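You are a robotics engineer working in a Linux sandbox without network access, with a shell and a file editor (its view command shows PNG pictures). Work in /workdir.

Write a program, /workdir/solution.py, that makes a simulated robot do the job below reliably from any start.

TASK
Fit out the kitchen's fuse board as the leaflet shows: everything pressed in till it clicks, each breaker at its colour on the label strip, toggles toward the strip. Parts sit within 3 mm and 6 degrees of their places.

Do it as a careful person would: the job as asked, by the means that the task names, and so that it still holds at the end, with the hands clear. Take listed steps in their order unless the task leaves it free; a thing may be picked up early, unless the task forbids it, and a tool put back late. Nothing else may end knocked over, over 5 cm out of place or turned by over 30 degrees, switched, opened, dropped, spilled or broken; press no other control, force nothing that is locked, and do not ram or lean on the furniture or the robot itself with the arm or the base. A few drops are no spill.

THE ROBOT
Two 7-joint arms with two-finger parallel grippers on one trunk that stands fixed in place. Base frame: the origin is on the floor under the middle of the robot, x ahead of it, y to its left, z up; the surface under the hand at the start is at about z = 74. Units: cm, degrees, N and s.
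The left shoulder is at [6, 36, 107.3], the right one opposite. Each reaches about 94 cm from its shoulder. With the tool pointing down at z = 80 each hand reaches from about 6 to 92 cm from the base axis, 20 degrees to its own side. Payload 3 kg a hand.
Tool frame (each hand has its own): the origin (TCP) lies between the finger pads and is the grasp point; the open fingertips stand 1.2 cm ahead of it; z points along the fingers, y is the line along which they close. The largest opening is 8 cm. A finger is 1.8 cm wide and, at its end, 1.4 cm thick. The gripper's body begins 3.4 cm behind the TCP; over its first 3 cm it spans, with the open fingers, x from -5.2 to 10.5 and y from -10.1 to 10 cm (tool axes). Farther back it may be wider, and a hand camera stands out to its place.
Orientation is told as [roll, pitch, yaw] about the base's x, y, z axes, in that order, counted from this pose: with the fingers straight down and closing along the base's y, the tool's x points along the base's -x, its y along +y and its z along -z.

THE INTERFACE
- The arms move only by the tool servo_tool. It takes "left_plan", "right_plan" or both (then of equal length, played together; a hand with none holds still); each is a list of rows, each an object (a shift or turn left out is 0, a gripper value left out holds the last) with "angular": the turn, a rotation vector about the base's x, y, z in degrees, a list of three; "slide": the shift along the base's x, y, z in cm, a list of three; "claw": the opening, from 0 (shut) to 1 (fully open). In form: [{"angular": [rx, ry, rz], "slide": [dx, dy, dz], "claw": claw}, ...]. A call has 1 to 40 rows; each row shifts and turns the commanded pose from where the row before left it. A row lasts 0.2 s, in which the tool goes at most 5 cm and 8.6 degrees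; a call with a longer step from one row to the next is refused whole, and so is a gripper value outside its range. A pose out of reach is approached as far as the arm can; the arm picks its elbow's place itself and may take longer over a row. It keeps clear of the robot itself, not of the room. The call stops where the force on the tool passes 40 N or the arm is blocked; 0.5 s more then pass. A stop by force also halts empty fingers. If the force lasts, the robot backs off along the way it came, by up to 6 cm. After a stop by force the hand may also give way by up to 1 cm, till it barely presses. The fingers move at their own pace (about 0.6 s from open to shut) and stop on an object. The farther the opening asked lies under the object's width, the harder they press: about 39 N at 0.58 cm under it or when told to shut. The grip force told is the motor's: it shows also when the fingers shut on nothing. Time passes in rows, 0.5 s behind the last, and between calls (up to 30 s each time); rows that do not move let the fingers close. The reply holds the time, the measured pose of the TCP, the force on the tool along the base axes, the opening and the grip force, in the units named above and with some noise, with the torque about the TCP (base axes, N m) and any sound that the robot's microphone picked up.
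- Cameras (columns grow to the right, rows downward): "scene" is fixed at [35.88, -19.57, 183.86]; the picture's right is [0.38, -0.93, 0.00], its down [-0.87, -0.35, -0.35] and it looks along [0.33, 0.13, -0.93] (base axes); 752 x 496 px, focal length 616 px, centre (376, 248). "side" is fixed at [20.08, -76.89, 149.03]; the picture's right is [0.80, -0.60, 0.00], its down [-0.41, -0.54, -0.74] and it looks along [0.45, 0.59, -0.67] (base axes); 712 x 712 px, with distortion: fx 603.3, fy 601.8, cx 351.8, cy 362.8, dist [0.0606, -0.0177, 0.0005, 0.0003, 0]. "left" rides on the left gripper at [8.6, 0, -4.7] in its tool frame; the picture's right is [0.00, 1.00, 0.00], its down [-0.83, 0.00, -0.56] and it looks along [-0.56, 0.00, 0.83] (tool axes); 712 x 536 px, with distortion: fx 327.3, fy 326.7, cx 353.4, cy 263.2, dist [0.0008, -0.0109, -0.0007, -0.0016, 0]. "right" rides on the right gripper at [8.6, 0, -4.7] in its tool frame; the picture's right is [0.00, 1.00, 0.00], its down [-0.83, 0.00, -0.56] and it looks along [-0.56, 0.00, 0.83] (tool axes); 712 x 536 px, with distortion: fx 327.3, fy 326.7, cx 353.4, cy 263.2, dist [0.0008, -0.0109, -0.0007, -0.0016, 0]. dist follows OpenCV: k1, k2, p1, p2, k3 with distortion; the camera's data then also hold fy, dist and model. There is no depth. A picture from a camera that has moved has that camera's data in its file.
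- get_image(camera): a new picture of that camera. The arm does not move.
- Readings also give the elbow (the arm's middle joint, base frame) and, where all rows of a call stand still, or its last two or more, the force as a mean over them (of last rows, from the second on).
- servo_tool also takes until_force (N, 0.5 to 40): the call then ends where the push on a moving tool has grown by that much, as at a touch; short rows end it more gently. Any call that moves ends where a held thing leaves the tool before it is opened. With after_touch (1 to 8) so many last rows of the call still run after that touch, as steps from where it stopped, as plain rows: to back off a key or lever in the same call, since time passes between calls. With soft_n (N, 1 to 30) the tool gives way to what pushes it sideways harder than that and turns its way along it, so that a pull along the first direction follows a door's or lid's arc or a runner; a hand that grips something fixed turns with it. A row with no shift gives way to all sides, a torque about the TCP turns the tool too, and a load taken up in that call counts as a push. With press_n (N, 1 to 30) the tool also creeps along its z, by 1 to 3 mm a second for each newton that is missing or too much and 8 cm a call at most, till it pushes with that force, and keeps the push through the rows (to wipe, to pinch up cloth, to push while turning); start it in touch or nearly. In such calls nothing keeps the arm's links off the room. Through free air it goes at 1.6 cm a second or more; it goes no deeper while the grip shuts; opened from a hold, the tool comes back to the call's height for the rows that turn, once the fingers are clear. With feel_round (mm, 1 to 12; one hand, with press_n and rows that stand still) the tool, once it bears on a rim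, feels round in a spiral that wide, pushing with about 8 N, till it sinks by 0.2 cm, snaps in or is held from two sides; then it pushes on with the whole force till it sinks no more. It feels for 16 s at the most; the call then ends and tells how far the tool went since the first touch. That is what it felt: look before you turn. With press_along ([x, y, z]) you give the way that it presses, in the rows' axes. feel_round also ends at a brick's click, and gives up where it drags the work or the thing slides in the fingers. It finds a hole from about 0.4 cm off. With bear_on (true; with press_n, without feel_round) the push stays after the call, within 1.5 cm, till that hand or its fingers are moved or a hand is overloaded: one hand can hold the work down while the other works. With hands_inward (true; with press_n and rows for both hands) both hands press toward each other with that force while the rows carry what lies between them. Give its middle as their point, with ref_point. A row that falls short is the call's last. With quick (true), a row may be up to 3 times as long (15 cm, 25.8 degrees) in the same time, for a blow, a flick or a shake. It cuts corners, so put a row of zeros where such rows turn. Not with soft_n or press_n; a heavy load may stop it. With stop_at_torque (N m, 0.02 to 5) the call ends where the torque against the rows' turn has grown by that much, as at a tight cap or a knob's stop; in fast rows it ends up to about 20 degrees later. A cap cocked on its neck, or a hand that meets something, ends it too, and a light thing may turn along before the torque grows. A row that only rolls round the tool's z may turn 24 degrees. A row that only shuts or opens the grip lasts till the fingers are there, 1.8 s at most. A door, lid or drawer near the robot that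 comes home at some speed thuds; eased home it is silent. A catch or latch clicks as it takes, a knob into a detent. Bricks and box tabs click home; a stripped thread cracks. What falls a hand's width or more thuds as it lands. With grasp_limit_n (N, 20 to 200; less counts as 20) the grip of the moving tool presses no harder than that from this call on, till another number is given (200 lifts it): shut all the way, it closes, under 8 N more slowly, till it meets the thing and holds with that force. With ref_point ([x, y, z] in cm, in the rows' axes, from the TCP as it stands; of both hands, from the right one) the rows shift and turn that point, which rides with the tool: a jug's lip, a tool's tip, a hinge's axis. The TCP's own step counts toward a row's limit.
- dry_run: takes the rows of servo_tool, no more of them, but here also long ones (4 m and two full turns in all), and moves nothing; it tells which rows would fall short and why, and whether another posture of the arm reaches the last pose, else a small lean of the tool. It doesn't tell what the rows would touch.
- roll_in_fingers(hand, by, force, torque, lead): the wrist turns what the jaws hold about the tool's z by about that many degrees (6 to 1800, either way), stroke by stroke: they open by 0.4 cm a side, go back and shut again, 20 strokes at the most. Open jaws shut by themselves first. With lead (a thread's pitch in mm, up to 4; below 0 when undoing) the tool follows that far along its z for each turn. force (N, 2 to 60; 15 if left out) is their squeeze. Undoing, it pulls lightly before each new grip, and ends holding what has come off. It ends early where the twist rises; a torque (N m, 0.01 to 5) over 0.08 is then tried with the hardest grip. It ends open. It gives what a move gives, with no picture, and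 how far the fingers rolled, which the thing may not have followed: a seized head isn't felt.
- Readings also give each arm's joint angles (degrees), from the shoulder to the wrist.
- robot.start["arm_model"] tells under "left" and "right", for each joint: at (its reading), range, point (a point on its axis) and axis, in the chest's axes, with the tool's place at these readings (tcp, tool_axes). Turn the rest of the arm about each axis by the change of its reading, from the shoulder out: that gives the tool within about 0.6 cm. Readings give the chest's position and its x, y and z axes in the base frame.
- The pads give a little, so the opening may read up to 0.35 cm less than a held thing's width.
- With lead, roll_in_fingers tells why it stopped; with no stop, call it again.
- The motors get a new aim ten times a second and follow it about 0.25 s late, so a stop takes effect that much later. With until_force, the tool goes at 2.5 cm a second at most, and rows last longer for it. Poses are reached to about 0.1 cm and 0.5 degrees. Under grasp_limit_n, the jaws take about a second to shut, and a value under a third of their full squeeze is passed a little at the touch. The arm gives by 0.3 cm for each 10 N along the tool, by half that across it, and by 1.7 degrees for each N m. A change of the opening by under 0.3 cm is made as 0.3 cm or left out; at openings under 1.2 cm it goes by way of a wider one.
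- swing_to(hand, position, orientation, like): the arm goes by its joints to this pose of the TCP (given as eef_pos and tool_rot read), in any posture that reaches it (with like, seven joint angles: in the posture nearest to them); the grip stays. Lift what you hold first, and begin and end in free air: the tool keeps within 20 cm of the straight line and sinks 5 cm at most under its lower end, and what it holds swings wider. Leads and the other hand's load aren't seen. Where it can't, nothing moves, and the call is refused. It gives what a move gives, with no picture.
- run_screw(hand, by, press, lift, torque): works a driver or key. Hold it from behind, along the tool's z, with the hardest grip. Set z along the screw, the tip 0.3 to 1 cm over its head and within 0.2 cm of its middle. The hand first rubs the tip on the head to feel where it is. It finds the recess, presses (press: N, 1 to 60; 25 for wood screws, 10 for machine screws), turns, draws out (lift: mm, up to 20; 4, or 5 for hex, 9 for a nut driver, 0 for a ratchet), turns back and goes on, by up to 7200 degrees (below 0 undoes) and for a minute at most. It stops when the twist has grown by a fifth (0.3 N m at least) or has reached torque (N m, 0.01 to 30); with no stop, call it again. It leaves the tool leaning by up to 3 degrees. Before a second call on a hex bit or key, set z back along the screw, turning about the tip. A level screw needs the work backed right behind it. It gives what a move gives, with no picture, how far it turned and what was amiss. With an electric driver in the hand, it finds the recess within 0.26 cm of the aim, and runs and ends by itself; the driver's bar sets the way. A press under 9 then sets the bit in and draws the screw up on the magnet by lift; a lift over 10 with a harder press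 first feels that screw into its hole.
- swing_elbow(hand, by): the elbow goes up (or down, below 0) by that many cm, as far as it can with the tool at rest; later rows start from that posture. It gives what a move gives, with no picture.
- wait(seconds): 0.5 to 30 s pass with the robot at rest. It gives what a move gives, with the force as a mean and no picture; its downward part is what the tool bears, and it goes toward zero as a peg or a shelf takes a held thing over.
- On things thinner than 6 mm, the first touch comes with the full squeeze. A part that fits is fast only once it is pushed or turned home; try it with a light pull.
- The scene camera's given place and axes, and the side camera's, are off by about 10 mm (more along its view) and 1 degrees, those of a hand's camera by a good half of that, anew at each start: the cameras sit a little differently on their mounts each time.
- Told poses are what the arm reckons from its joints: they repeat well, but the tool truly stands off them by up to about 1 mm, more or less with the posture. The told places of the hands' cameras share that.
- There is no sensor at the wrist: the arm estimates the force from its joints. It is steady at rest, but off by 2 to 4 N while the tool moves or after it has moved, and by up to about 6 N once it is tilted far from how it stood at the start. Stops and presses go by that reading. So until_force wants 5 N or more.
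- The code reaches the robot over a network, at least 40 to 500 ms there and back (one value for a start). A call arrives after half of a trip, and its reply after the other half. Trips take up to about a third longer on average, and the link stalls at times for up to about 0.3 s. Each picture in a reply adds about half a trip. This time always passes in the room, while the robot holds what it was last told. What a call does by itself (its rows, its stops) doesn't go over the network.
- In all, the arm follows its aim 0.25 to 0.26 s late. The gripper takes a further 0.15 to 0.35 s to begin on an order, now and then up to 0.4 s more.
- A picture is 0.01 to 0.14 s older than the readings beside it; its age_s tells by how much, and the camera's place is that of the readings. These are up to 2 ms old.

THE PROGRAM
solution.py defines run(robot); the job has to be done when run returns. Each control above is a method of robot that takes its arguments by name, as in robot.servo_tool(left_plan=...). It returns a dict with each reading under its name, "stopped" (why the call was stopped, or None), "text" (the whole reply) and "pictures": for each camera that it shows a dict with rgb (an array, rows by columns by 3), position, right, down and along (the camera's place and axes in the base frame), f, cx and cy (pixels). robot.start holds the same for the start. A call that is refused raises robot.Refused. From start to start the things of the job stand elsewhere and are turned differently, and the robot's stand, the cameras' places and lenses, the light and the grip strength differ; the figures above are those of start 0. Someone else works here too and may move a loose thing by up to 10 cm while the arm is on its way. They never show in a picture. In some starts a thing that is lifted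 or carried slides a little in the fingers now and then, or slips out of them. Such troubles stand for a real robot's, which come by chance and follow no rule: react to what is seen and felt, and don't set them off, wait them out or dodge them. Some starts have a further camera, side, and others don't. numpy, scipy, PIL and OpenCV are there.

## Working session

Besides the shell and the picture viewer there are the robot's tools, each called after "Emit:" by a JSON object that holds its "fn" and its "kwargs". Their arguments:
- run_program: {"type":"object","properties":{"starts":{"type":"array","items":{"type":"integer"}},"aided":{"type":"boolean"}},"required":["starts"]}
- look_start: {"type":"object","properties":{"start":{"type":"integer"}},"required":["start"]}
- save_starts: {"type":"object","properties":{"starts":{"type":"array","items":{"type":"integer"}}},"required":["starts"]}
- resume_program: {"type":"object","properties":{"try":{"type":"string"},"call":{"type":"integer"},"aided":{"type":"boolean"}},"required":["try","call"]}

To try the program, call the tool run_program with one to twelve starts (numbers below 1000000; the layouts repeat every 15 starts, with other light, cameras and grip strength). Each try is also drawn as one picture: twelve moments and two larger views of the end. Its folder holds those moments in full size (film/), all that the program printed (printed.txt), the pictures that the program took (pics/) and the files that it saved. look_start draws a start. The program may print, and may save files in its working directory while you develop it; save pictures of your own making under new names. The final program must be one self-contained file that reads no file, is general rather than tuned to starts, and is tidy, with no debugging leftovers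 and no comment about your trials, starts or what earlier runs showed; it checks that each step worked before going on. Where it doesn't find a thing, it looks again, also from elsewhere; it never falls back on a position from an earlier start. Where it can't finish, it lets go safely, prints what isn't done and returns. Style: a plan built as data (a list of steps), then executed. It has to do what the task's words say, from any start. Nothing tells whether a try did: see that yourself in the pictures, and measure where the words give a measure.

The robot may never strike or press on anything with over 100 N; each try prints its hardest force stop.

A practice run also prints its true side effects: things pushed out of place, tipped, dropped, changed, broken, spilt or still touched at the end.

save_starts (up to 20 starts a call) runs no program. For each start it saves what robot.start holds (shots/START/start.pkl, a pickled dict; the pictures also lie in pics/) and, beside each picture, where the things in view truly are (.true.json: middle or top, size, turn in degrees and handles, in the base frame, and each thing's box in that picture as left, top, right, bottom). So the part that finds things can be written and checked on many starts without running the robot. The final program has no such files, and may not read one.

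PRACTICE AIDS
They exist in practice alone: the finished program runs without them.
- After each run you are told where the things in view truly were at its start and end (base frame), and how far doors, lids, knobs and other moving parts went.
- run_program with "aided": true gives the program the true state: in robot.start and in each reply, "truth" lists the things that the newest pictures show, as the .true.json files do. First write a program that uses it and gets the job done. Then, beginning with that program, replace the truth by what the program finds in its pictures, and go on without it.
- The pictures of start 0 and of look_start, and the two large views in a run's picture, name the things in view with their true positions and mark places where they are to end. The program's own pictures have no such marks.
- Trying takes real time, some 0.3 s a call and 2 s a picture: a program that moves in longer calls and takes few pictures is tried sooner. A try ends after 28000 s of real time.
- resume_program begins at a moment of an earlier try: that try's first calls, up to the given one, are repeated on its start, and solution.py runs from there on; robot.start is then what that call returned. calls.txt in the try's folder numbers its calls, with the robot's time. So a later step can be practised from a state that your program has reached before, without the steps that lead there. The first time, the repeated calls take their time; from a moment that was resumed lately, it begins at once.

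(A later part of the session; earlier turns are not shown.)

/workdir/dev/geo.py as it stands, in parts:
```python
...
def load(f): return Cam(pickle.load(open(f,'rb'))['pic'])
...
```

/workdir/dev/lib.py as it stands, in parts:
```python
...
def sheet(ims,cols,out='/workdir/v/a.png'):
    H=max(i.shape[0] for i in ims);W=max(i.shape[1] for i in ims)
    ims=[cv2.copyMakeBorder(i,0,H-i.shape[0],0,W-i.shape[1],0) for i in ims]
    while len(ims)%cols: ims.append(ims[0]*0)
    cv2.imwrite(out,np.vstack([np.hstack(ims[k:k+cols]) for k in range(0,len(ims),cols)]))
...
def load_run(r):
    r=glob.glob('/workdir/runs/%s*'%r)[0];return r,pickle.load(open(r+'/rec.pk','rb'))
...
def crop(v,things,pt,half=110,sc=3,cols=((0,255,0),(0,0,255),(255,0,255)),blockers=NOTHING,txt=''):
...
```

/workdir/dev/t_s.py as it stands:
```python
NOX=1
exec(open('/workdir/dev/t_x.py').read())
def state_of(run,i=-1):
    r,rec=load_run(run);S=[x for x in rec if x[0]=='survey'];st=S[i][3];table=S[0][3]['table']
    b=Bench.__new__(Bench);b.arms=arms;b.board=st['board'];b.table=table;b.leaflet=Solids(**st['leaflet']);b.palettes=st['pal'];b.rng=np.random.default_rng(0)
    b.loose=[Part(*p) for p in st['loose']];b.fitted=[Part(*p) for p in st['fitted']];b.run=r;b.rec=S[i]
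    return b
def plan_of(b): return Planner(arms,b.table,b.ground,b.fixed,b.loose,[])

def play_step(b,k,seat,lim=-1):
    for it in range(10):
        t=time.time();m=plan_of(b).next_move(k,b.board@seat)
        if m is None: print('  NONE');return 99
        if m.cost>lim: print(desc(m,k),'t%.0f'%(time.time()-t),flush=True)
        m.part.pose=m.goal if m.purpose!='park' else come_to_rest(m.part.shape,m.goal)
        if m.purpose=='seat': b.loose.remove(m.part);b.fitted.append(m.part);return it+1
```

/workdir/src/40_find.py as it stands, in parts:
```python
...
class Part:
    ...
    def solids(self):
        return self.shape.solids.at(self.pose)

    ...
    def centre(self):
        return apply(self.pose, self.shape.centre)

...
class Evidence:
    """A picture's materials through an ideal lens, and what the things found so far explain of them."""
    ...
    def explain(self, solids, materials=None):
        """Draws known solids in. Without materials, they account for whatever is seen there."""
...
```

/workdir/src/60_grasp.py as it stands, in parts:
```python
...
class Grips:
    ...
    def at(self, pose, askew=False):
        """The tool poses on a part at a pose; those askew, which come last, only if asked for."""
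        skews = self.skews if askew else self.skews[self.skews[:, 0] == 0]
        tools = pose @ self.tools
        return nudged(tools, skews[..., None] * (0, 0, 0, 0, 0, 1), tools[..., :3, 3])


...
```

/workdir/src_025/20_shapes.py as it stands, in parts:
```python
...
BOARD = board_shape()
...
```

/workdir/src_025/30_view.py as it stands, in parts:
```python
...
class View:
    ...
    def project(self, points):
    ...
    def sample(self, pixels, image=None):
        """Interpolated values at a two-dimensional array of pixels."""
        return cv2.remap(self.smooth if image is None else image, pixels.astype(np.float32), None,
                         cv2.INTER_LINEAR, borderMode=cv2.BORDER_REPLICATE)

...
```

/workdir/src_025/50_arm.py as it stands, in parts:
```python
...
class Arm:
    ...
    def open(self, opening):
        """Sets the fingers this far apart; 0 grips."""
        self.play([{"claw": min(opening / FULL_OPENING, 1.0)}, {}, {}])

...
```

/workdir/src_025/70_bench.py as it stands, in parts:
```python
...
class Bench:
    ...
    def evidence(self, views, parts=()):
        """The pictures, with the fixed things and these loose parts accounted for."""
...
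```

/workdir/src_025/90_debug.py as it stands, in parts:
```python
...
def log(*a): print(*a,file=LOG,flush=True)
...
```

```bash
cd /workdir; for f in runs/0{20,24,25}*/log.txt; do awk -v f=$f '/^MOVE/{m=$0;n++} /not where it was seen/{print substr(f,6,12), n, substr(m,1,110)}' $f; done; grep -h -i "moved\|someone" runs/0{20,24,25}*/printed.txt runs/0{20,24,25}*/log.txt | head; ls runs/024_start75; head -5 runs/024_start75/calls.txt
```

```text
020_start56/ 11 MOVE c243 for blue bar right rib: right blue bar [ 59.49 -13.49  75.25] w7.0/8.0 tilt0 head0 st50.5 -> SEAT ti
020_start65/ 8 MOVE c175 for blue bar middle rib: left blue bar [83.84 21.37 75.07] w7.0/8.0 tilt6 head21 st69.6 -> [ 59.5 -1
020_start67/ 5 MOVE c118 for green bar left rib: right green bar [ 85.99 -47.19  75.07] w7.0/8.0 tilt7 head21 st70.7 -> SEAT 
020_start67/ 21 MOVE c514 for black module label 8 of the strip: right black module [62.48  8.97 75.75] w4.5/6.1 tilt45 head15
024_start59/ 10 MOVE c386 for green bar left rib: right green bar [ 77.49 -24.53  76.49] w0.0/0.0 tilt0 head60 st64.2 -> drag[
024_start69/ 5 MOVE c135 for green bar left rib: right green bar [ 93.05 -43.81  75.25] w7.0/8.0 tilt35 head177 st70.2 -> par
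024_start70/ 6 MOVE c165 for blue bar middle rib: left blue bar [85.78 23.21 75.12] w7.0/8.0 tilt15 head-22 st68.4 -> park[59
025_start76/ 10 MOVE c452 for blue bar middle rib: right blue bar [59.48 19.44 75.25] w7.0/8.0 tilt10 head-30 st68.4 -> SEAT t
025_start78/ 6 MOVE c218 for grommet right hole: right grommet [ 68.65 -18.09  76.43] w3.0/4.6 tilt10 head2 st54.1 -> SEAT ti
025_start79/ 10 MOVE c345 for green bar left rib: right green bar [ 76.01 -22.93  76.39] w2.5/7.1 tilt0 head16 st63.1 -> park[
025_start80/ 5 MOVE c165 for grommet middle hole: right grommet [ 69.97 -67.46  75.48] w3.0/4.6 tilt40 head60 st66.4 -> park[
025_start80/ 39 MOVE c1160 for green module label 12 of the strip: right green module [ 70.06 -67.51  74.85] w4.5/6.1 tilt45 h
025_start80/ 42 MOVE c1309 for green module label 12 of the strip: right green module [ 72.97 -70.46  74.85] w4.5/6.1 tilt45 h
025_start81/ 3 MOVE c138 for grommet left hole: right grommet [83.29 -6.99 76.38] w3.0/4.6 tilt25 head-3 st68.1 -> park[ 65.1
025_start81/ 19 MOVE c574 for grommet right hole: right grommet [ 77.58 -35.65  75.01] w3.0/4.6 tilt49 head-88 st66.3 -> park[
025_start81/ 21 MOVE c675 for grommet right hole: right grommet [ 77.56 -43.53  75.48] w3.0/4.6 tilt5 head60 st64.8 -> park[ 8
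025_start82/ 15 MOVE c496 for blue bar right rib: right blue bar [ 81.95 -21.06  76.63] w2.5/4.1 tilt5 head114 st68.9 -> park[
025_start82/ 37 MOVE c1370 for green module label 12 of the strip: left green module [68.78 12.1  74.85] w4.5/6.1 tilt45 head6
025_start83/ 30 MOVE c1919 for orange module label 11 of the strip: left orange module [68.49 13.56 74.85] w4.5/6.1 tilt40 hea
calls.txt
film
film.png
log.txt
pics
printed.txt
rec.pk
solution.py
1 3.8 s servo_tool
2 8.2 s servo_tool
3 8.3 s get_image
4 9.7 s servo_tool
5 13.5 s servo_tool
```

```bash
cd /workdir; export OMP_NUM_THREADS=1; cat > /tmp/t.py <<'E'
import glob,pickle,numpy as np,os
exec(open('/workdir/dev/lib.py').read())
for run in sorted(glob.glob('/workdir/runs/02[045]*/rec.pk')):
    R=pickle.load(open(run,'rb'));out=[];prev=None;n=0
    for x in R:
        if x[0]=='survey':
            now=[Part(*p) for p in x[3]['loose']]
            if prev is not None:
                new=[p for p in now if all(p.kind!=q.kind or np.linalg.norm(p.centre-q.centre)>1.2 for q in prev)]
                for p in new:
                    old=[q for q in prev if q.kind==p.kind and all(r.kind!=q.kind or np.linalg.norm(r.centre-q.centre)>1.2 for r in now)]
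                    if p.standing and old and np.linalg.norm(old[0].centre-p.centre)<11 and not (p.kind==last and held): out.append((n,p.kind,old[0].centre[:2].round(),p.centre[:2].round()))
            prev=now
        elif x[0] in('place','hold'):
            prev=[Part(*p) for p in x[-1]['loose']];last=x[2];n+=x[0]=='place'
            held=True if x[0]=='hold' else np.linalg.norm(x[3]-x[4])>1e-6
    print(run[14:-7],out)
E
python3 /tmp/t.py | sed 's/array//g'
```

```text
020_start44 []
020_start45 []
020_start56 [(11, 'blue bar', ([ 59., -13.]), ([ 59., -20.]))]
020_start59 []
020_start61 []
020_start63 []
020_start64 []
020_start65 []
020_start66 []
020_start67 []
020_start68 []
024_start17 []
024_start44 []
024_start59 []
024_start64 []
024_start65 []
024_start69 []
024_start70 []
024_start71 []
024_start72 []
024_start75 []
025_start77 []
025_start78 []
025_start79 []
025_start80 [(5, 'grommet', ([ 70., -67.]), ([ 69., -69.]))]
025_start81 [(21, 'grommet', ([ 78., -44.]), ([ 77., -45.]))]
025_start82 []
025_start83 []
```

```bash
cd /workdir; for p in "024_start69 c135" "024_start70 c165" "020_start56 c243" "020_start65 c175" "020_start67 c118"; do set -- $p; echo == $1; grep -v "^    c" runs/$1/log.txt | grep -A4 "^MOVE $2 " | cut -c1-200; done
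```

```text
== 024_start69
MOVE c135 for green bar left rib: right green bar [ 93.05 -43.81  75.25] w7.0/8.0 tilt35 head177 st70.2 -> park[ 75.99 -66.03] up0 tilt35 head90 st65.2 cost 12.6 t1.6
  place [-0.  0.  0.]/[-0. -0. -0.] share 0.33 False
  !reach: the green bar is not where it was seen
  INSPECT green bar [ 93.05 -43.79  75.25] q0.53 4 -> [ 93.05 -43.81  75.25] up[ 0. -0.  1.] q0.62 [('green earth bar', [93.1, -43.8, 75.2], 0)]
  INSPECT white module [62.76 28.93 77.3 ] q0.21 4 -> [62.75 28.95 77.3 ] up[-0. -0.  1.] q0.35 [('white blank', [62.8, 29.0, 77.3], 0)]
== 024_start70
MOVE c165 for blue bar middle rib: left blue bar [85.78 23.21 75.12] w7.0/8.0 tilt15 head-22 st68.4 -> park[59.47 -8.95] up0 tilt15 head0 st58.7 cost 10.6 t9.3
  place [-0. -0.  0.]/[ 0.  0. -0.] share 0.46 False
  !reach: the blue bar is not where it was seen
  INSPECT blue bar [85.71 23.35 75.25] q0.34 4 -> [85.77 23.23 75.11] up[ 0.01 -0.    1.  ] q0.41 [('blue neutral bar', [85.8, 23.3, 75.2], 0)]
  INSPECT blue bar [72.04  9.88 75.25] q0.27 4 -> [72.09  9.88 75.25] up[-0. -0.  1.] q0.37 [('blue neutral bar', [72.2, 9.9, 75.2], 0)]
== 020_start56
MOVE c243 for blue bar right rib: right blue bar [ 59.49 -13.49  75.25] w7.0/8.0 tilt0 head0 st50.5 -> SEAT tilt0 head0 st65.0 cost 0.6 t10.0
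  place [0. 0. 0.]/[0. 0. 0.] share 0.28 False
  !reach: the blue bar is not where it was seen
parts t8 missing [] redu(80.5,30.1,59 q0.47) puru(60.1,15.3,10 q0.56) bluu(59.1,20.7,7 q0.52) orau(71.7,12.6,-4 q0.64) greu(74.4,20.5,6 q0.65) puru(62.4,-47.7,19 q0.51) puru(63.4,-53.4,-11 q0.58) orau
MOVE c286 for blue bar right rib: right blue bar [ 59.2  -20.04  75.25] w7.0/8.0 tilt0 head180 st48.0 -> SEAT tilt0 head180 st65.0 cost 1.0 t11.3
== 020_start65
MOVE c175 for blue bar middle rib: left blue bar [83.84 21.37 75.07] w7.0/8.0 tilt6 head21 st69.6 -> [ 59.5 -13.5] tilt5 head0 st63.8 cost 12.9 t12.2
  place [0. 0. 0.]/[ 0. -0.  0.] share 0.33 False
  !reach: the blue bar is not where it was seen
parts t4 missing [] blub(91.0,11.3,20 q0.45) redu(77.3,4.8,7 q0.58) puru(64.7,12.0,-16 q0.55) bluu(61.1,17.0,4 q0.53) orau(78.8,14.5,10 q0.58) greu(72.1,21.4,1 q0.66) puru(62.8,-52.8,16 q0.50) puru(61
MOVE c219 for blue bar middle rib: left blue bar [83.85 21.38 75.07] w7.0/8.0 tilt6 head-159 st69.6 -> [ 59.5 -13.5] tilt5 head-180 st63.8 cost 12.9 t7.2
== 020_start67
MOVE c118 for green bar left rib: right green bar [ 85.99 -47.19  75.07] w7.0/8.0 tilt7 head21 st70.7 -> SEAT tilt5 head-0 st68.4 cost 5.3 t0.5
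  place [0. 0. 0.]/[ 0. -0.  0.] share 0.30 False
  !reach: the green bar is not where it was seen
parts t7 missing [] blub(86.9,8.8,30 q0.41) redu(75.6,6.4,20 q0.53) puru(59.1,-48.1,-7 q0.55) bluu(64.6,19.4,24 q0.48) orau(71.3,-46.7,9 q0.56) greu(66.9,-36.6,14 q0.57) puru(64.2,-53.8,-3 q0.57) orau
MOVE c161 for green bar left rib: right green bar [ 85.97 -47.2   75.11] w1.4/3.0 tilt6 head111 st71.3 -> SEAT tilt5 head90 st70.6 cost 9.9 t12.3
```

```bash
cd /workdir; export OMP_NUM_THREADS=1; cat > /tmp/t.py <<'E'
exec(open('/workdir/dev/t_s.py').read())
ims=[]
for run,j in (('025_start77',23),('025_start78',6),('025_start81',12),('025_start83',21),('025_start82',None),('025_start79',6)):
    r,R=load_run(run);S=[x for x in R if x[0]=='survey']
    if j is None: j=next(j for j,x in enumerate(S) if x[1][0]['call']>848)
    print(run,j)
    v=rv(r,S[j][1][4]);ims.append(crop(v,[],S[j][3]['board'][:3,3],half=215,sc=2,txt=run[4:])[120:700])
sheet(ims,2)
E
python3 /tmp/t.py
```

```text
025_start77 23
025_start78 6
025_start81 12
025_start83 21
025_start82 8
025_start79 6
```

View /workdir/v/a.png

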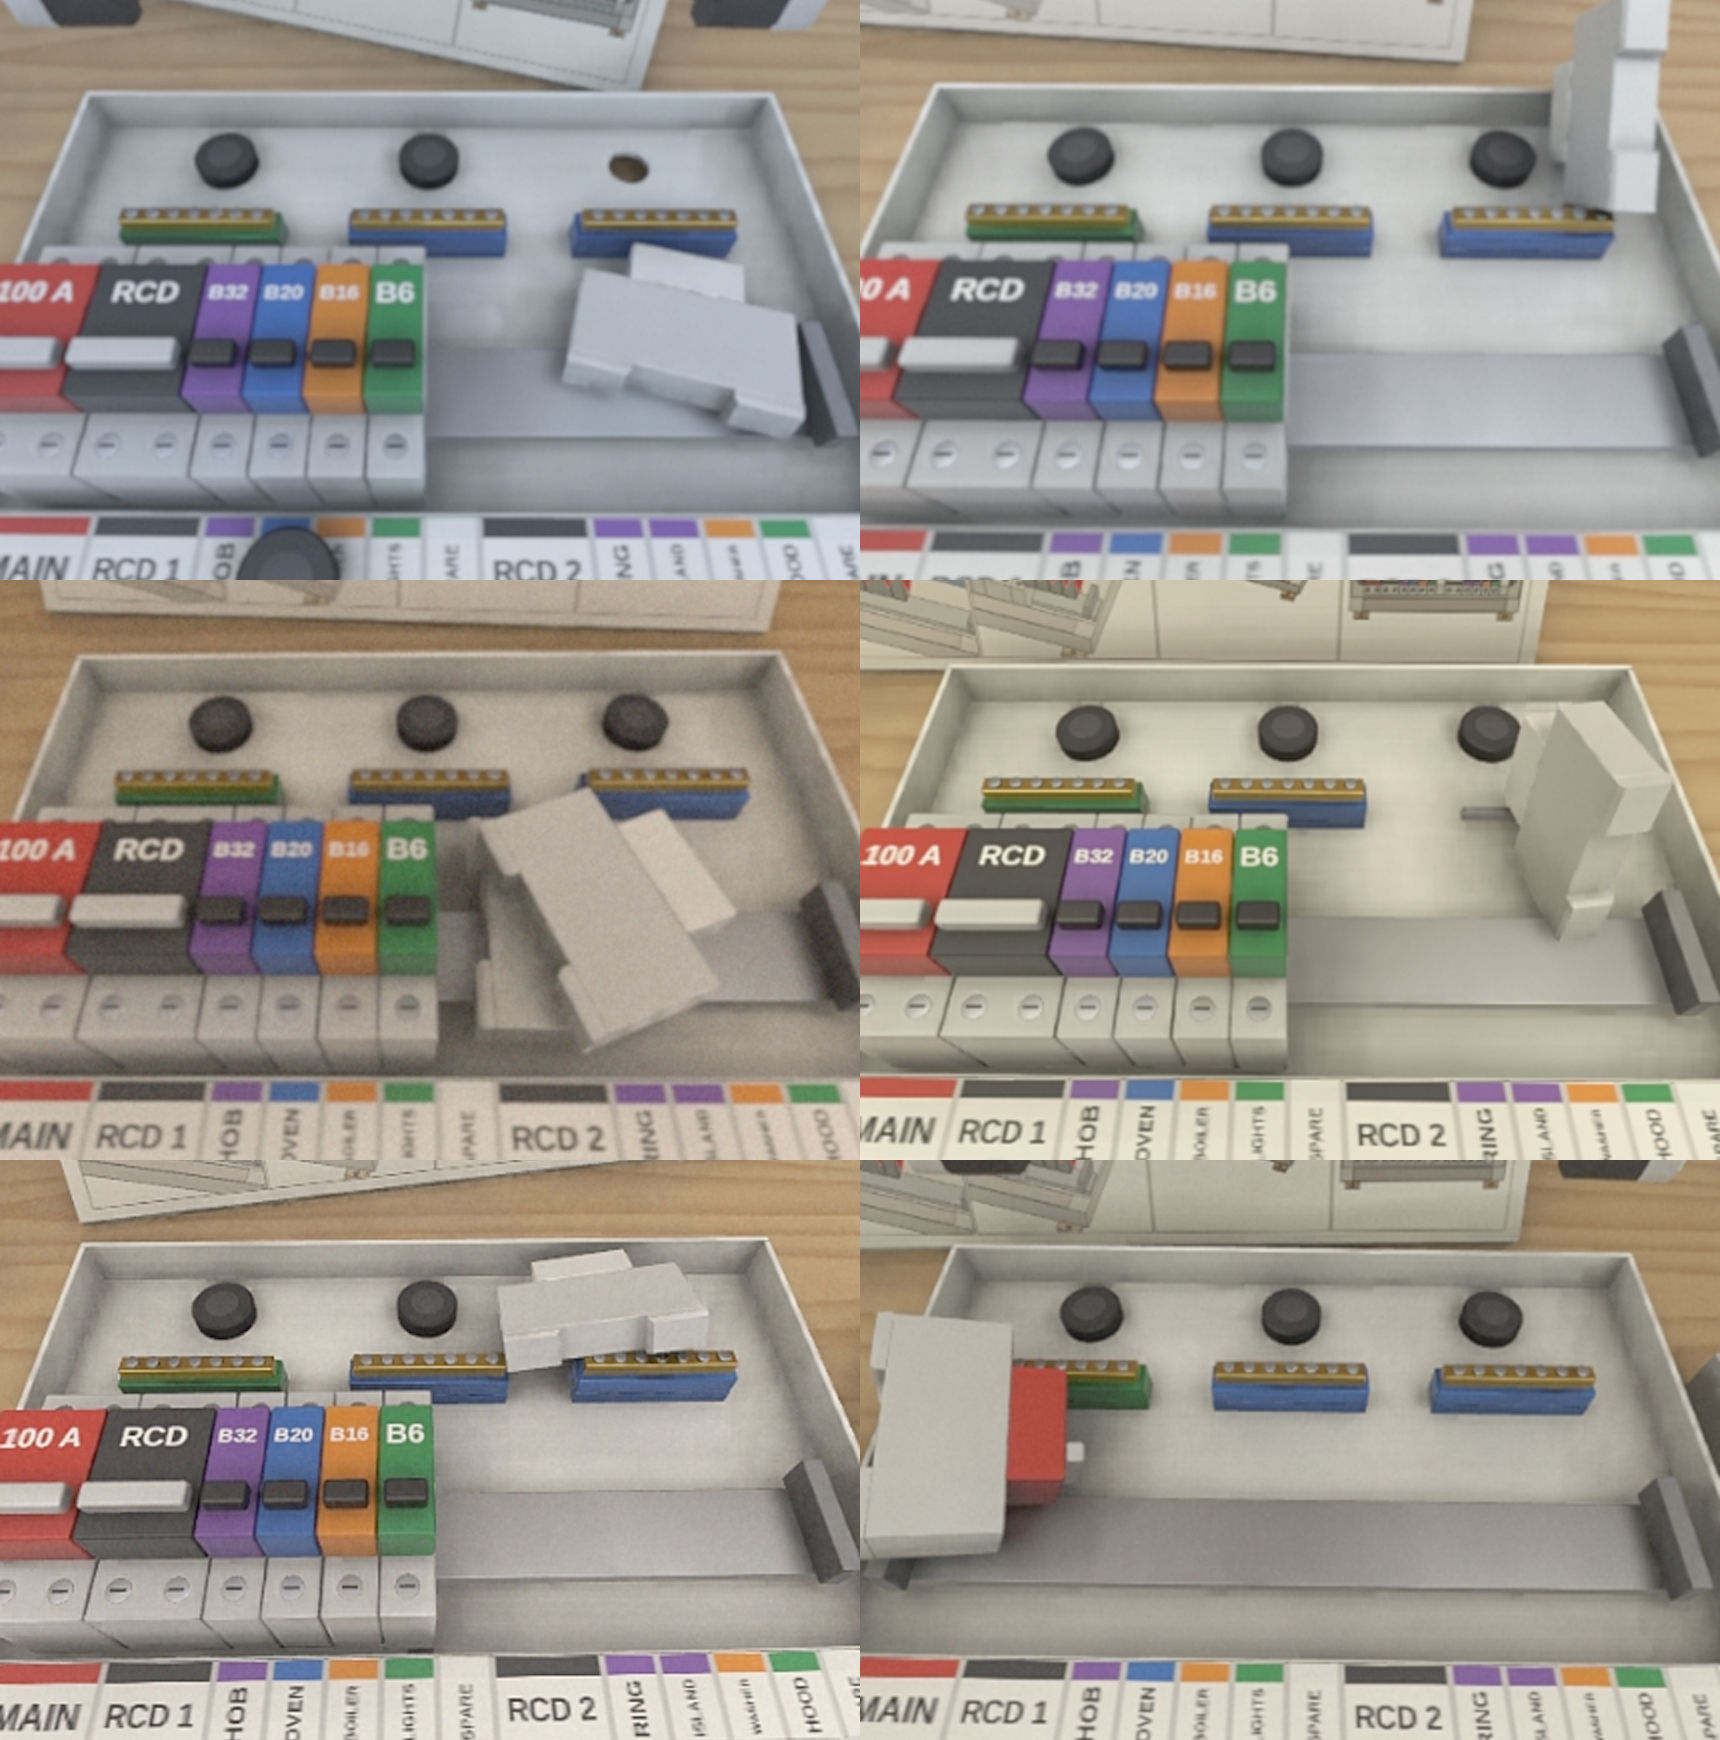

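```bash
cd /workdir; export OMP_NUM_THREADS=1; cat > dev/t_edge.py <<'E'
exec(open('/workdir/dev/t_s.py').read())
CASES=(('025_start77',23),('025_start78',6),('025_start81',12),('025_start83',21),('025_start82',8),('025_start79',6))
def streaks(img):
    out=0
    y,x=np.mgrid[-6:7,-6:7]
    for a in np.radians(np.arange(0,180,22.5)):
        al,ac=x*np.cos(a)+y*np.sin(a),y*np.cos(a)-x*np.sin(a)
        def k(s):
            w=ac*np.exp(-al**2/(2*2.5**2)-ac**2/(2*s**2));return w/(w*ac).sum()
        out=np.maximum(out,abs(cv2.filter2D(img,-1,np.float32(k(.7))))-abs(cv2.filter2D(img,-1,np.float32(k(2.0)))))
    return out
if 'NOE' not in globals():
  ims=[]
  for run,j in CASES:
    b=state_of(run,j);V=[rv(b.run,d) for d in b.rec[1]][:14];row=[]
    for i in (4,3,5,11):
        e=b.evidence([V[i]],b.loose)[0];rgb=V[i].sample(V[i].project(e.eye+e.rays));s=streaks(np.log(rgb.mean(2)+.03))
        t=Evidence(V[i],b.palettes[V[i].camera]);t.explain(BOARD.solids.at(b.board));plain=(t.depth==e.depth)&(e.depth<100)&(e.depth>5)
        plain&=abs(cv2.Laplacian(100/np.maximum(e.depth,1),-1))<1e-3;plain=ndimage.binary_erosion(plain,iterations=2)
        im=np.uint8(rgb[:,:,::-1]*140);im[plain]=np.uint8(np.clip(s[plain]/.01,0,1)[:,None]*(0,255,255));row.append(im[::-1,::-1])
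    ims+=row
  sheet(ims,4)
E
python3 dev/t_edge.py
```

```text
(no output)
```

View /workdir/v/a.png

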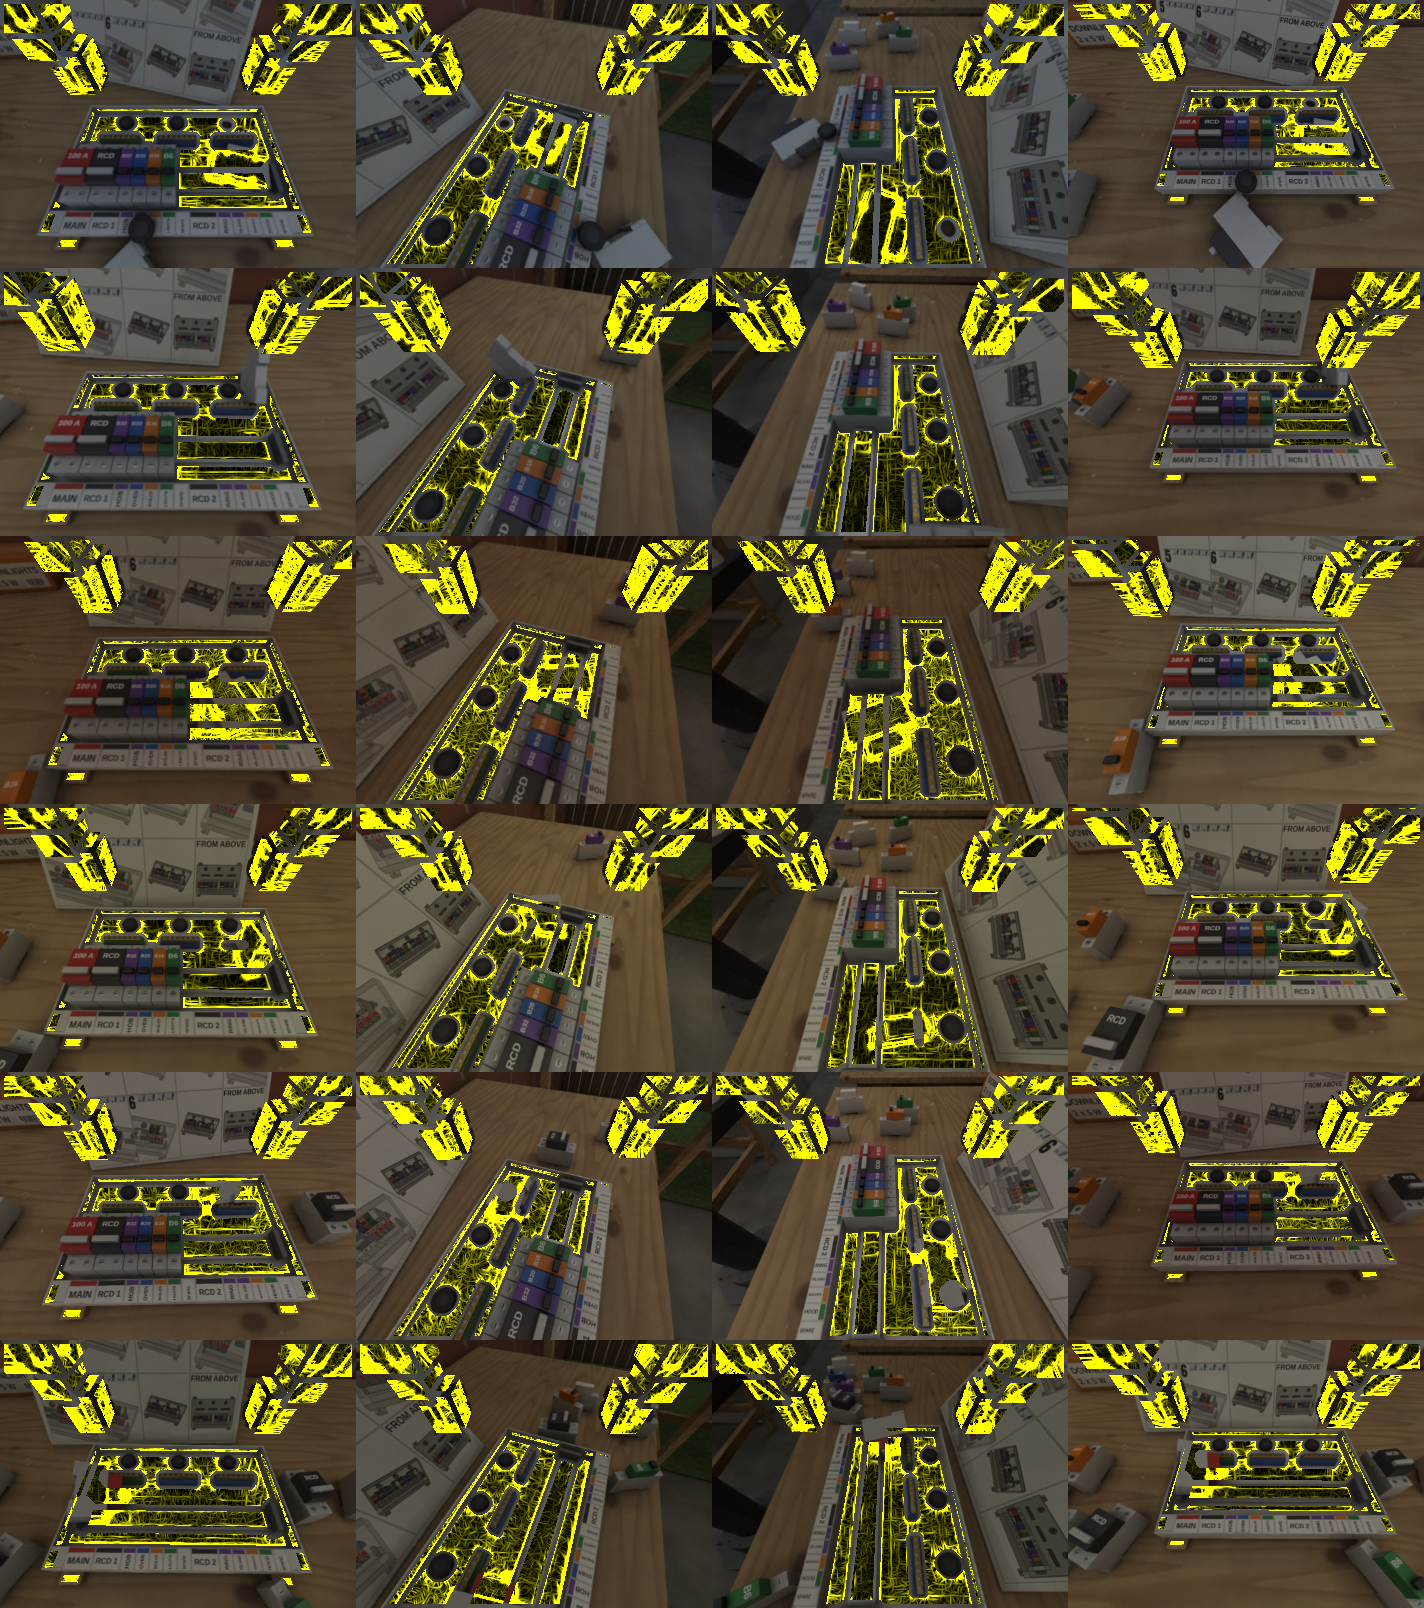

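```bash
cd /workdir; export OMP_NUM_THREADS=1; cat > /tmp/t.py <<'E'
NOE=1
exec(open('/workdir/dev/t_edge.py').read())
ims=[]
for run,j in CASES:
    b=state_of(run,j);V=[rv(b.run,d) for d in b.rec[1]][:14];V0=[rv(b.run,d) for d in state_of(run,0).rec[1]][:14]
    for i in (4,3,5,11):
        e=b.evidence([V[i]],b.loose)[0];P=e.eye+e.rays*np.minimum(e.depth,60)[...,None]
        f=lambda v:cv2.GaussianBlur(np.log(v.sample(v.project(P))+.03),(0,0),.7)
        d=f(V[i])-f(V0[i])
        t=Evidence(V[i],b.palettes[V[i].camera]);t.explain(BOARD.solids.at(b.board));plain=(t.depth==e.depth)&(e.depth<100)&(e.depth>15)
        d-=np.median(d[plain],0);rgb=V[i].sample(V[i].project(P))
        im=np.uint8(rgb[:,:,::-1]*100);im[plain]=np.uint8(np.clip(128+d[plain][:,::-1]*500,0,255));ims.append(im[::-1,::-1][60:])
sheet(ims,4)
E
python3 /tmp/t.py
```

```text
(no output)
```

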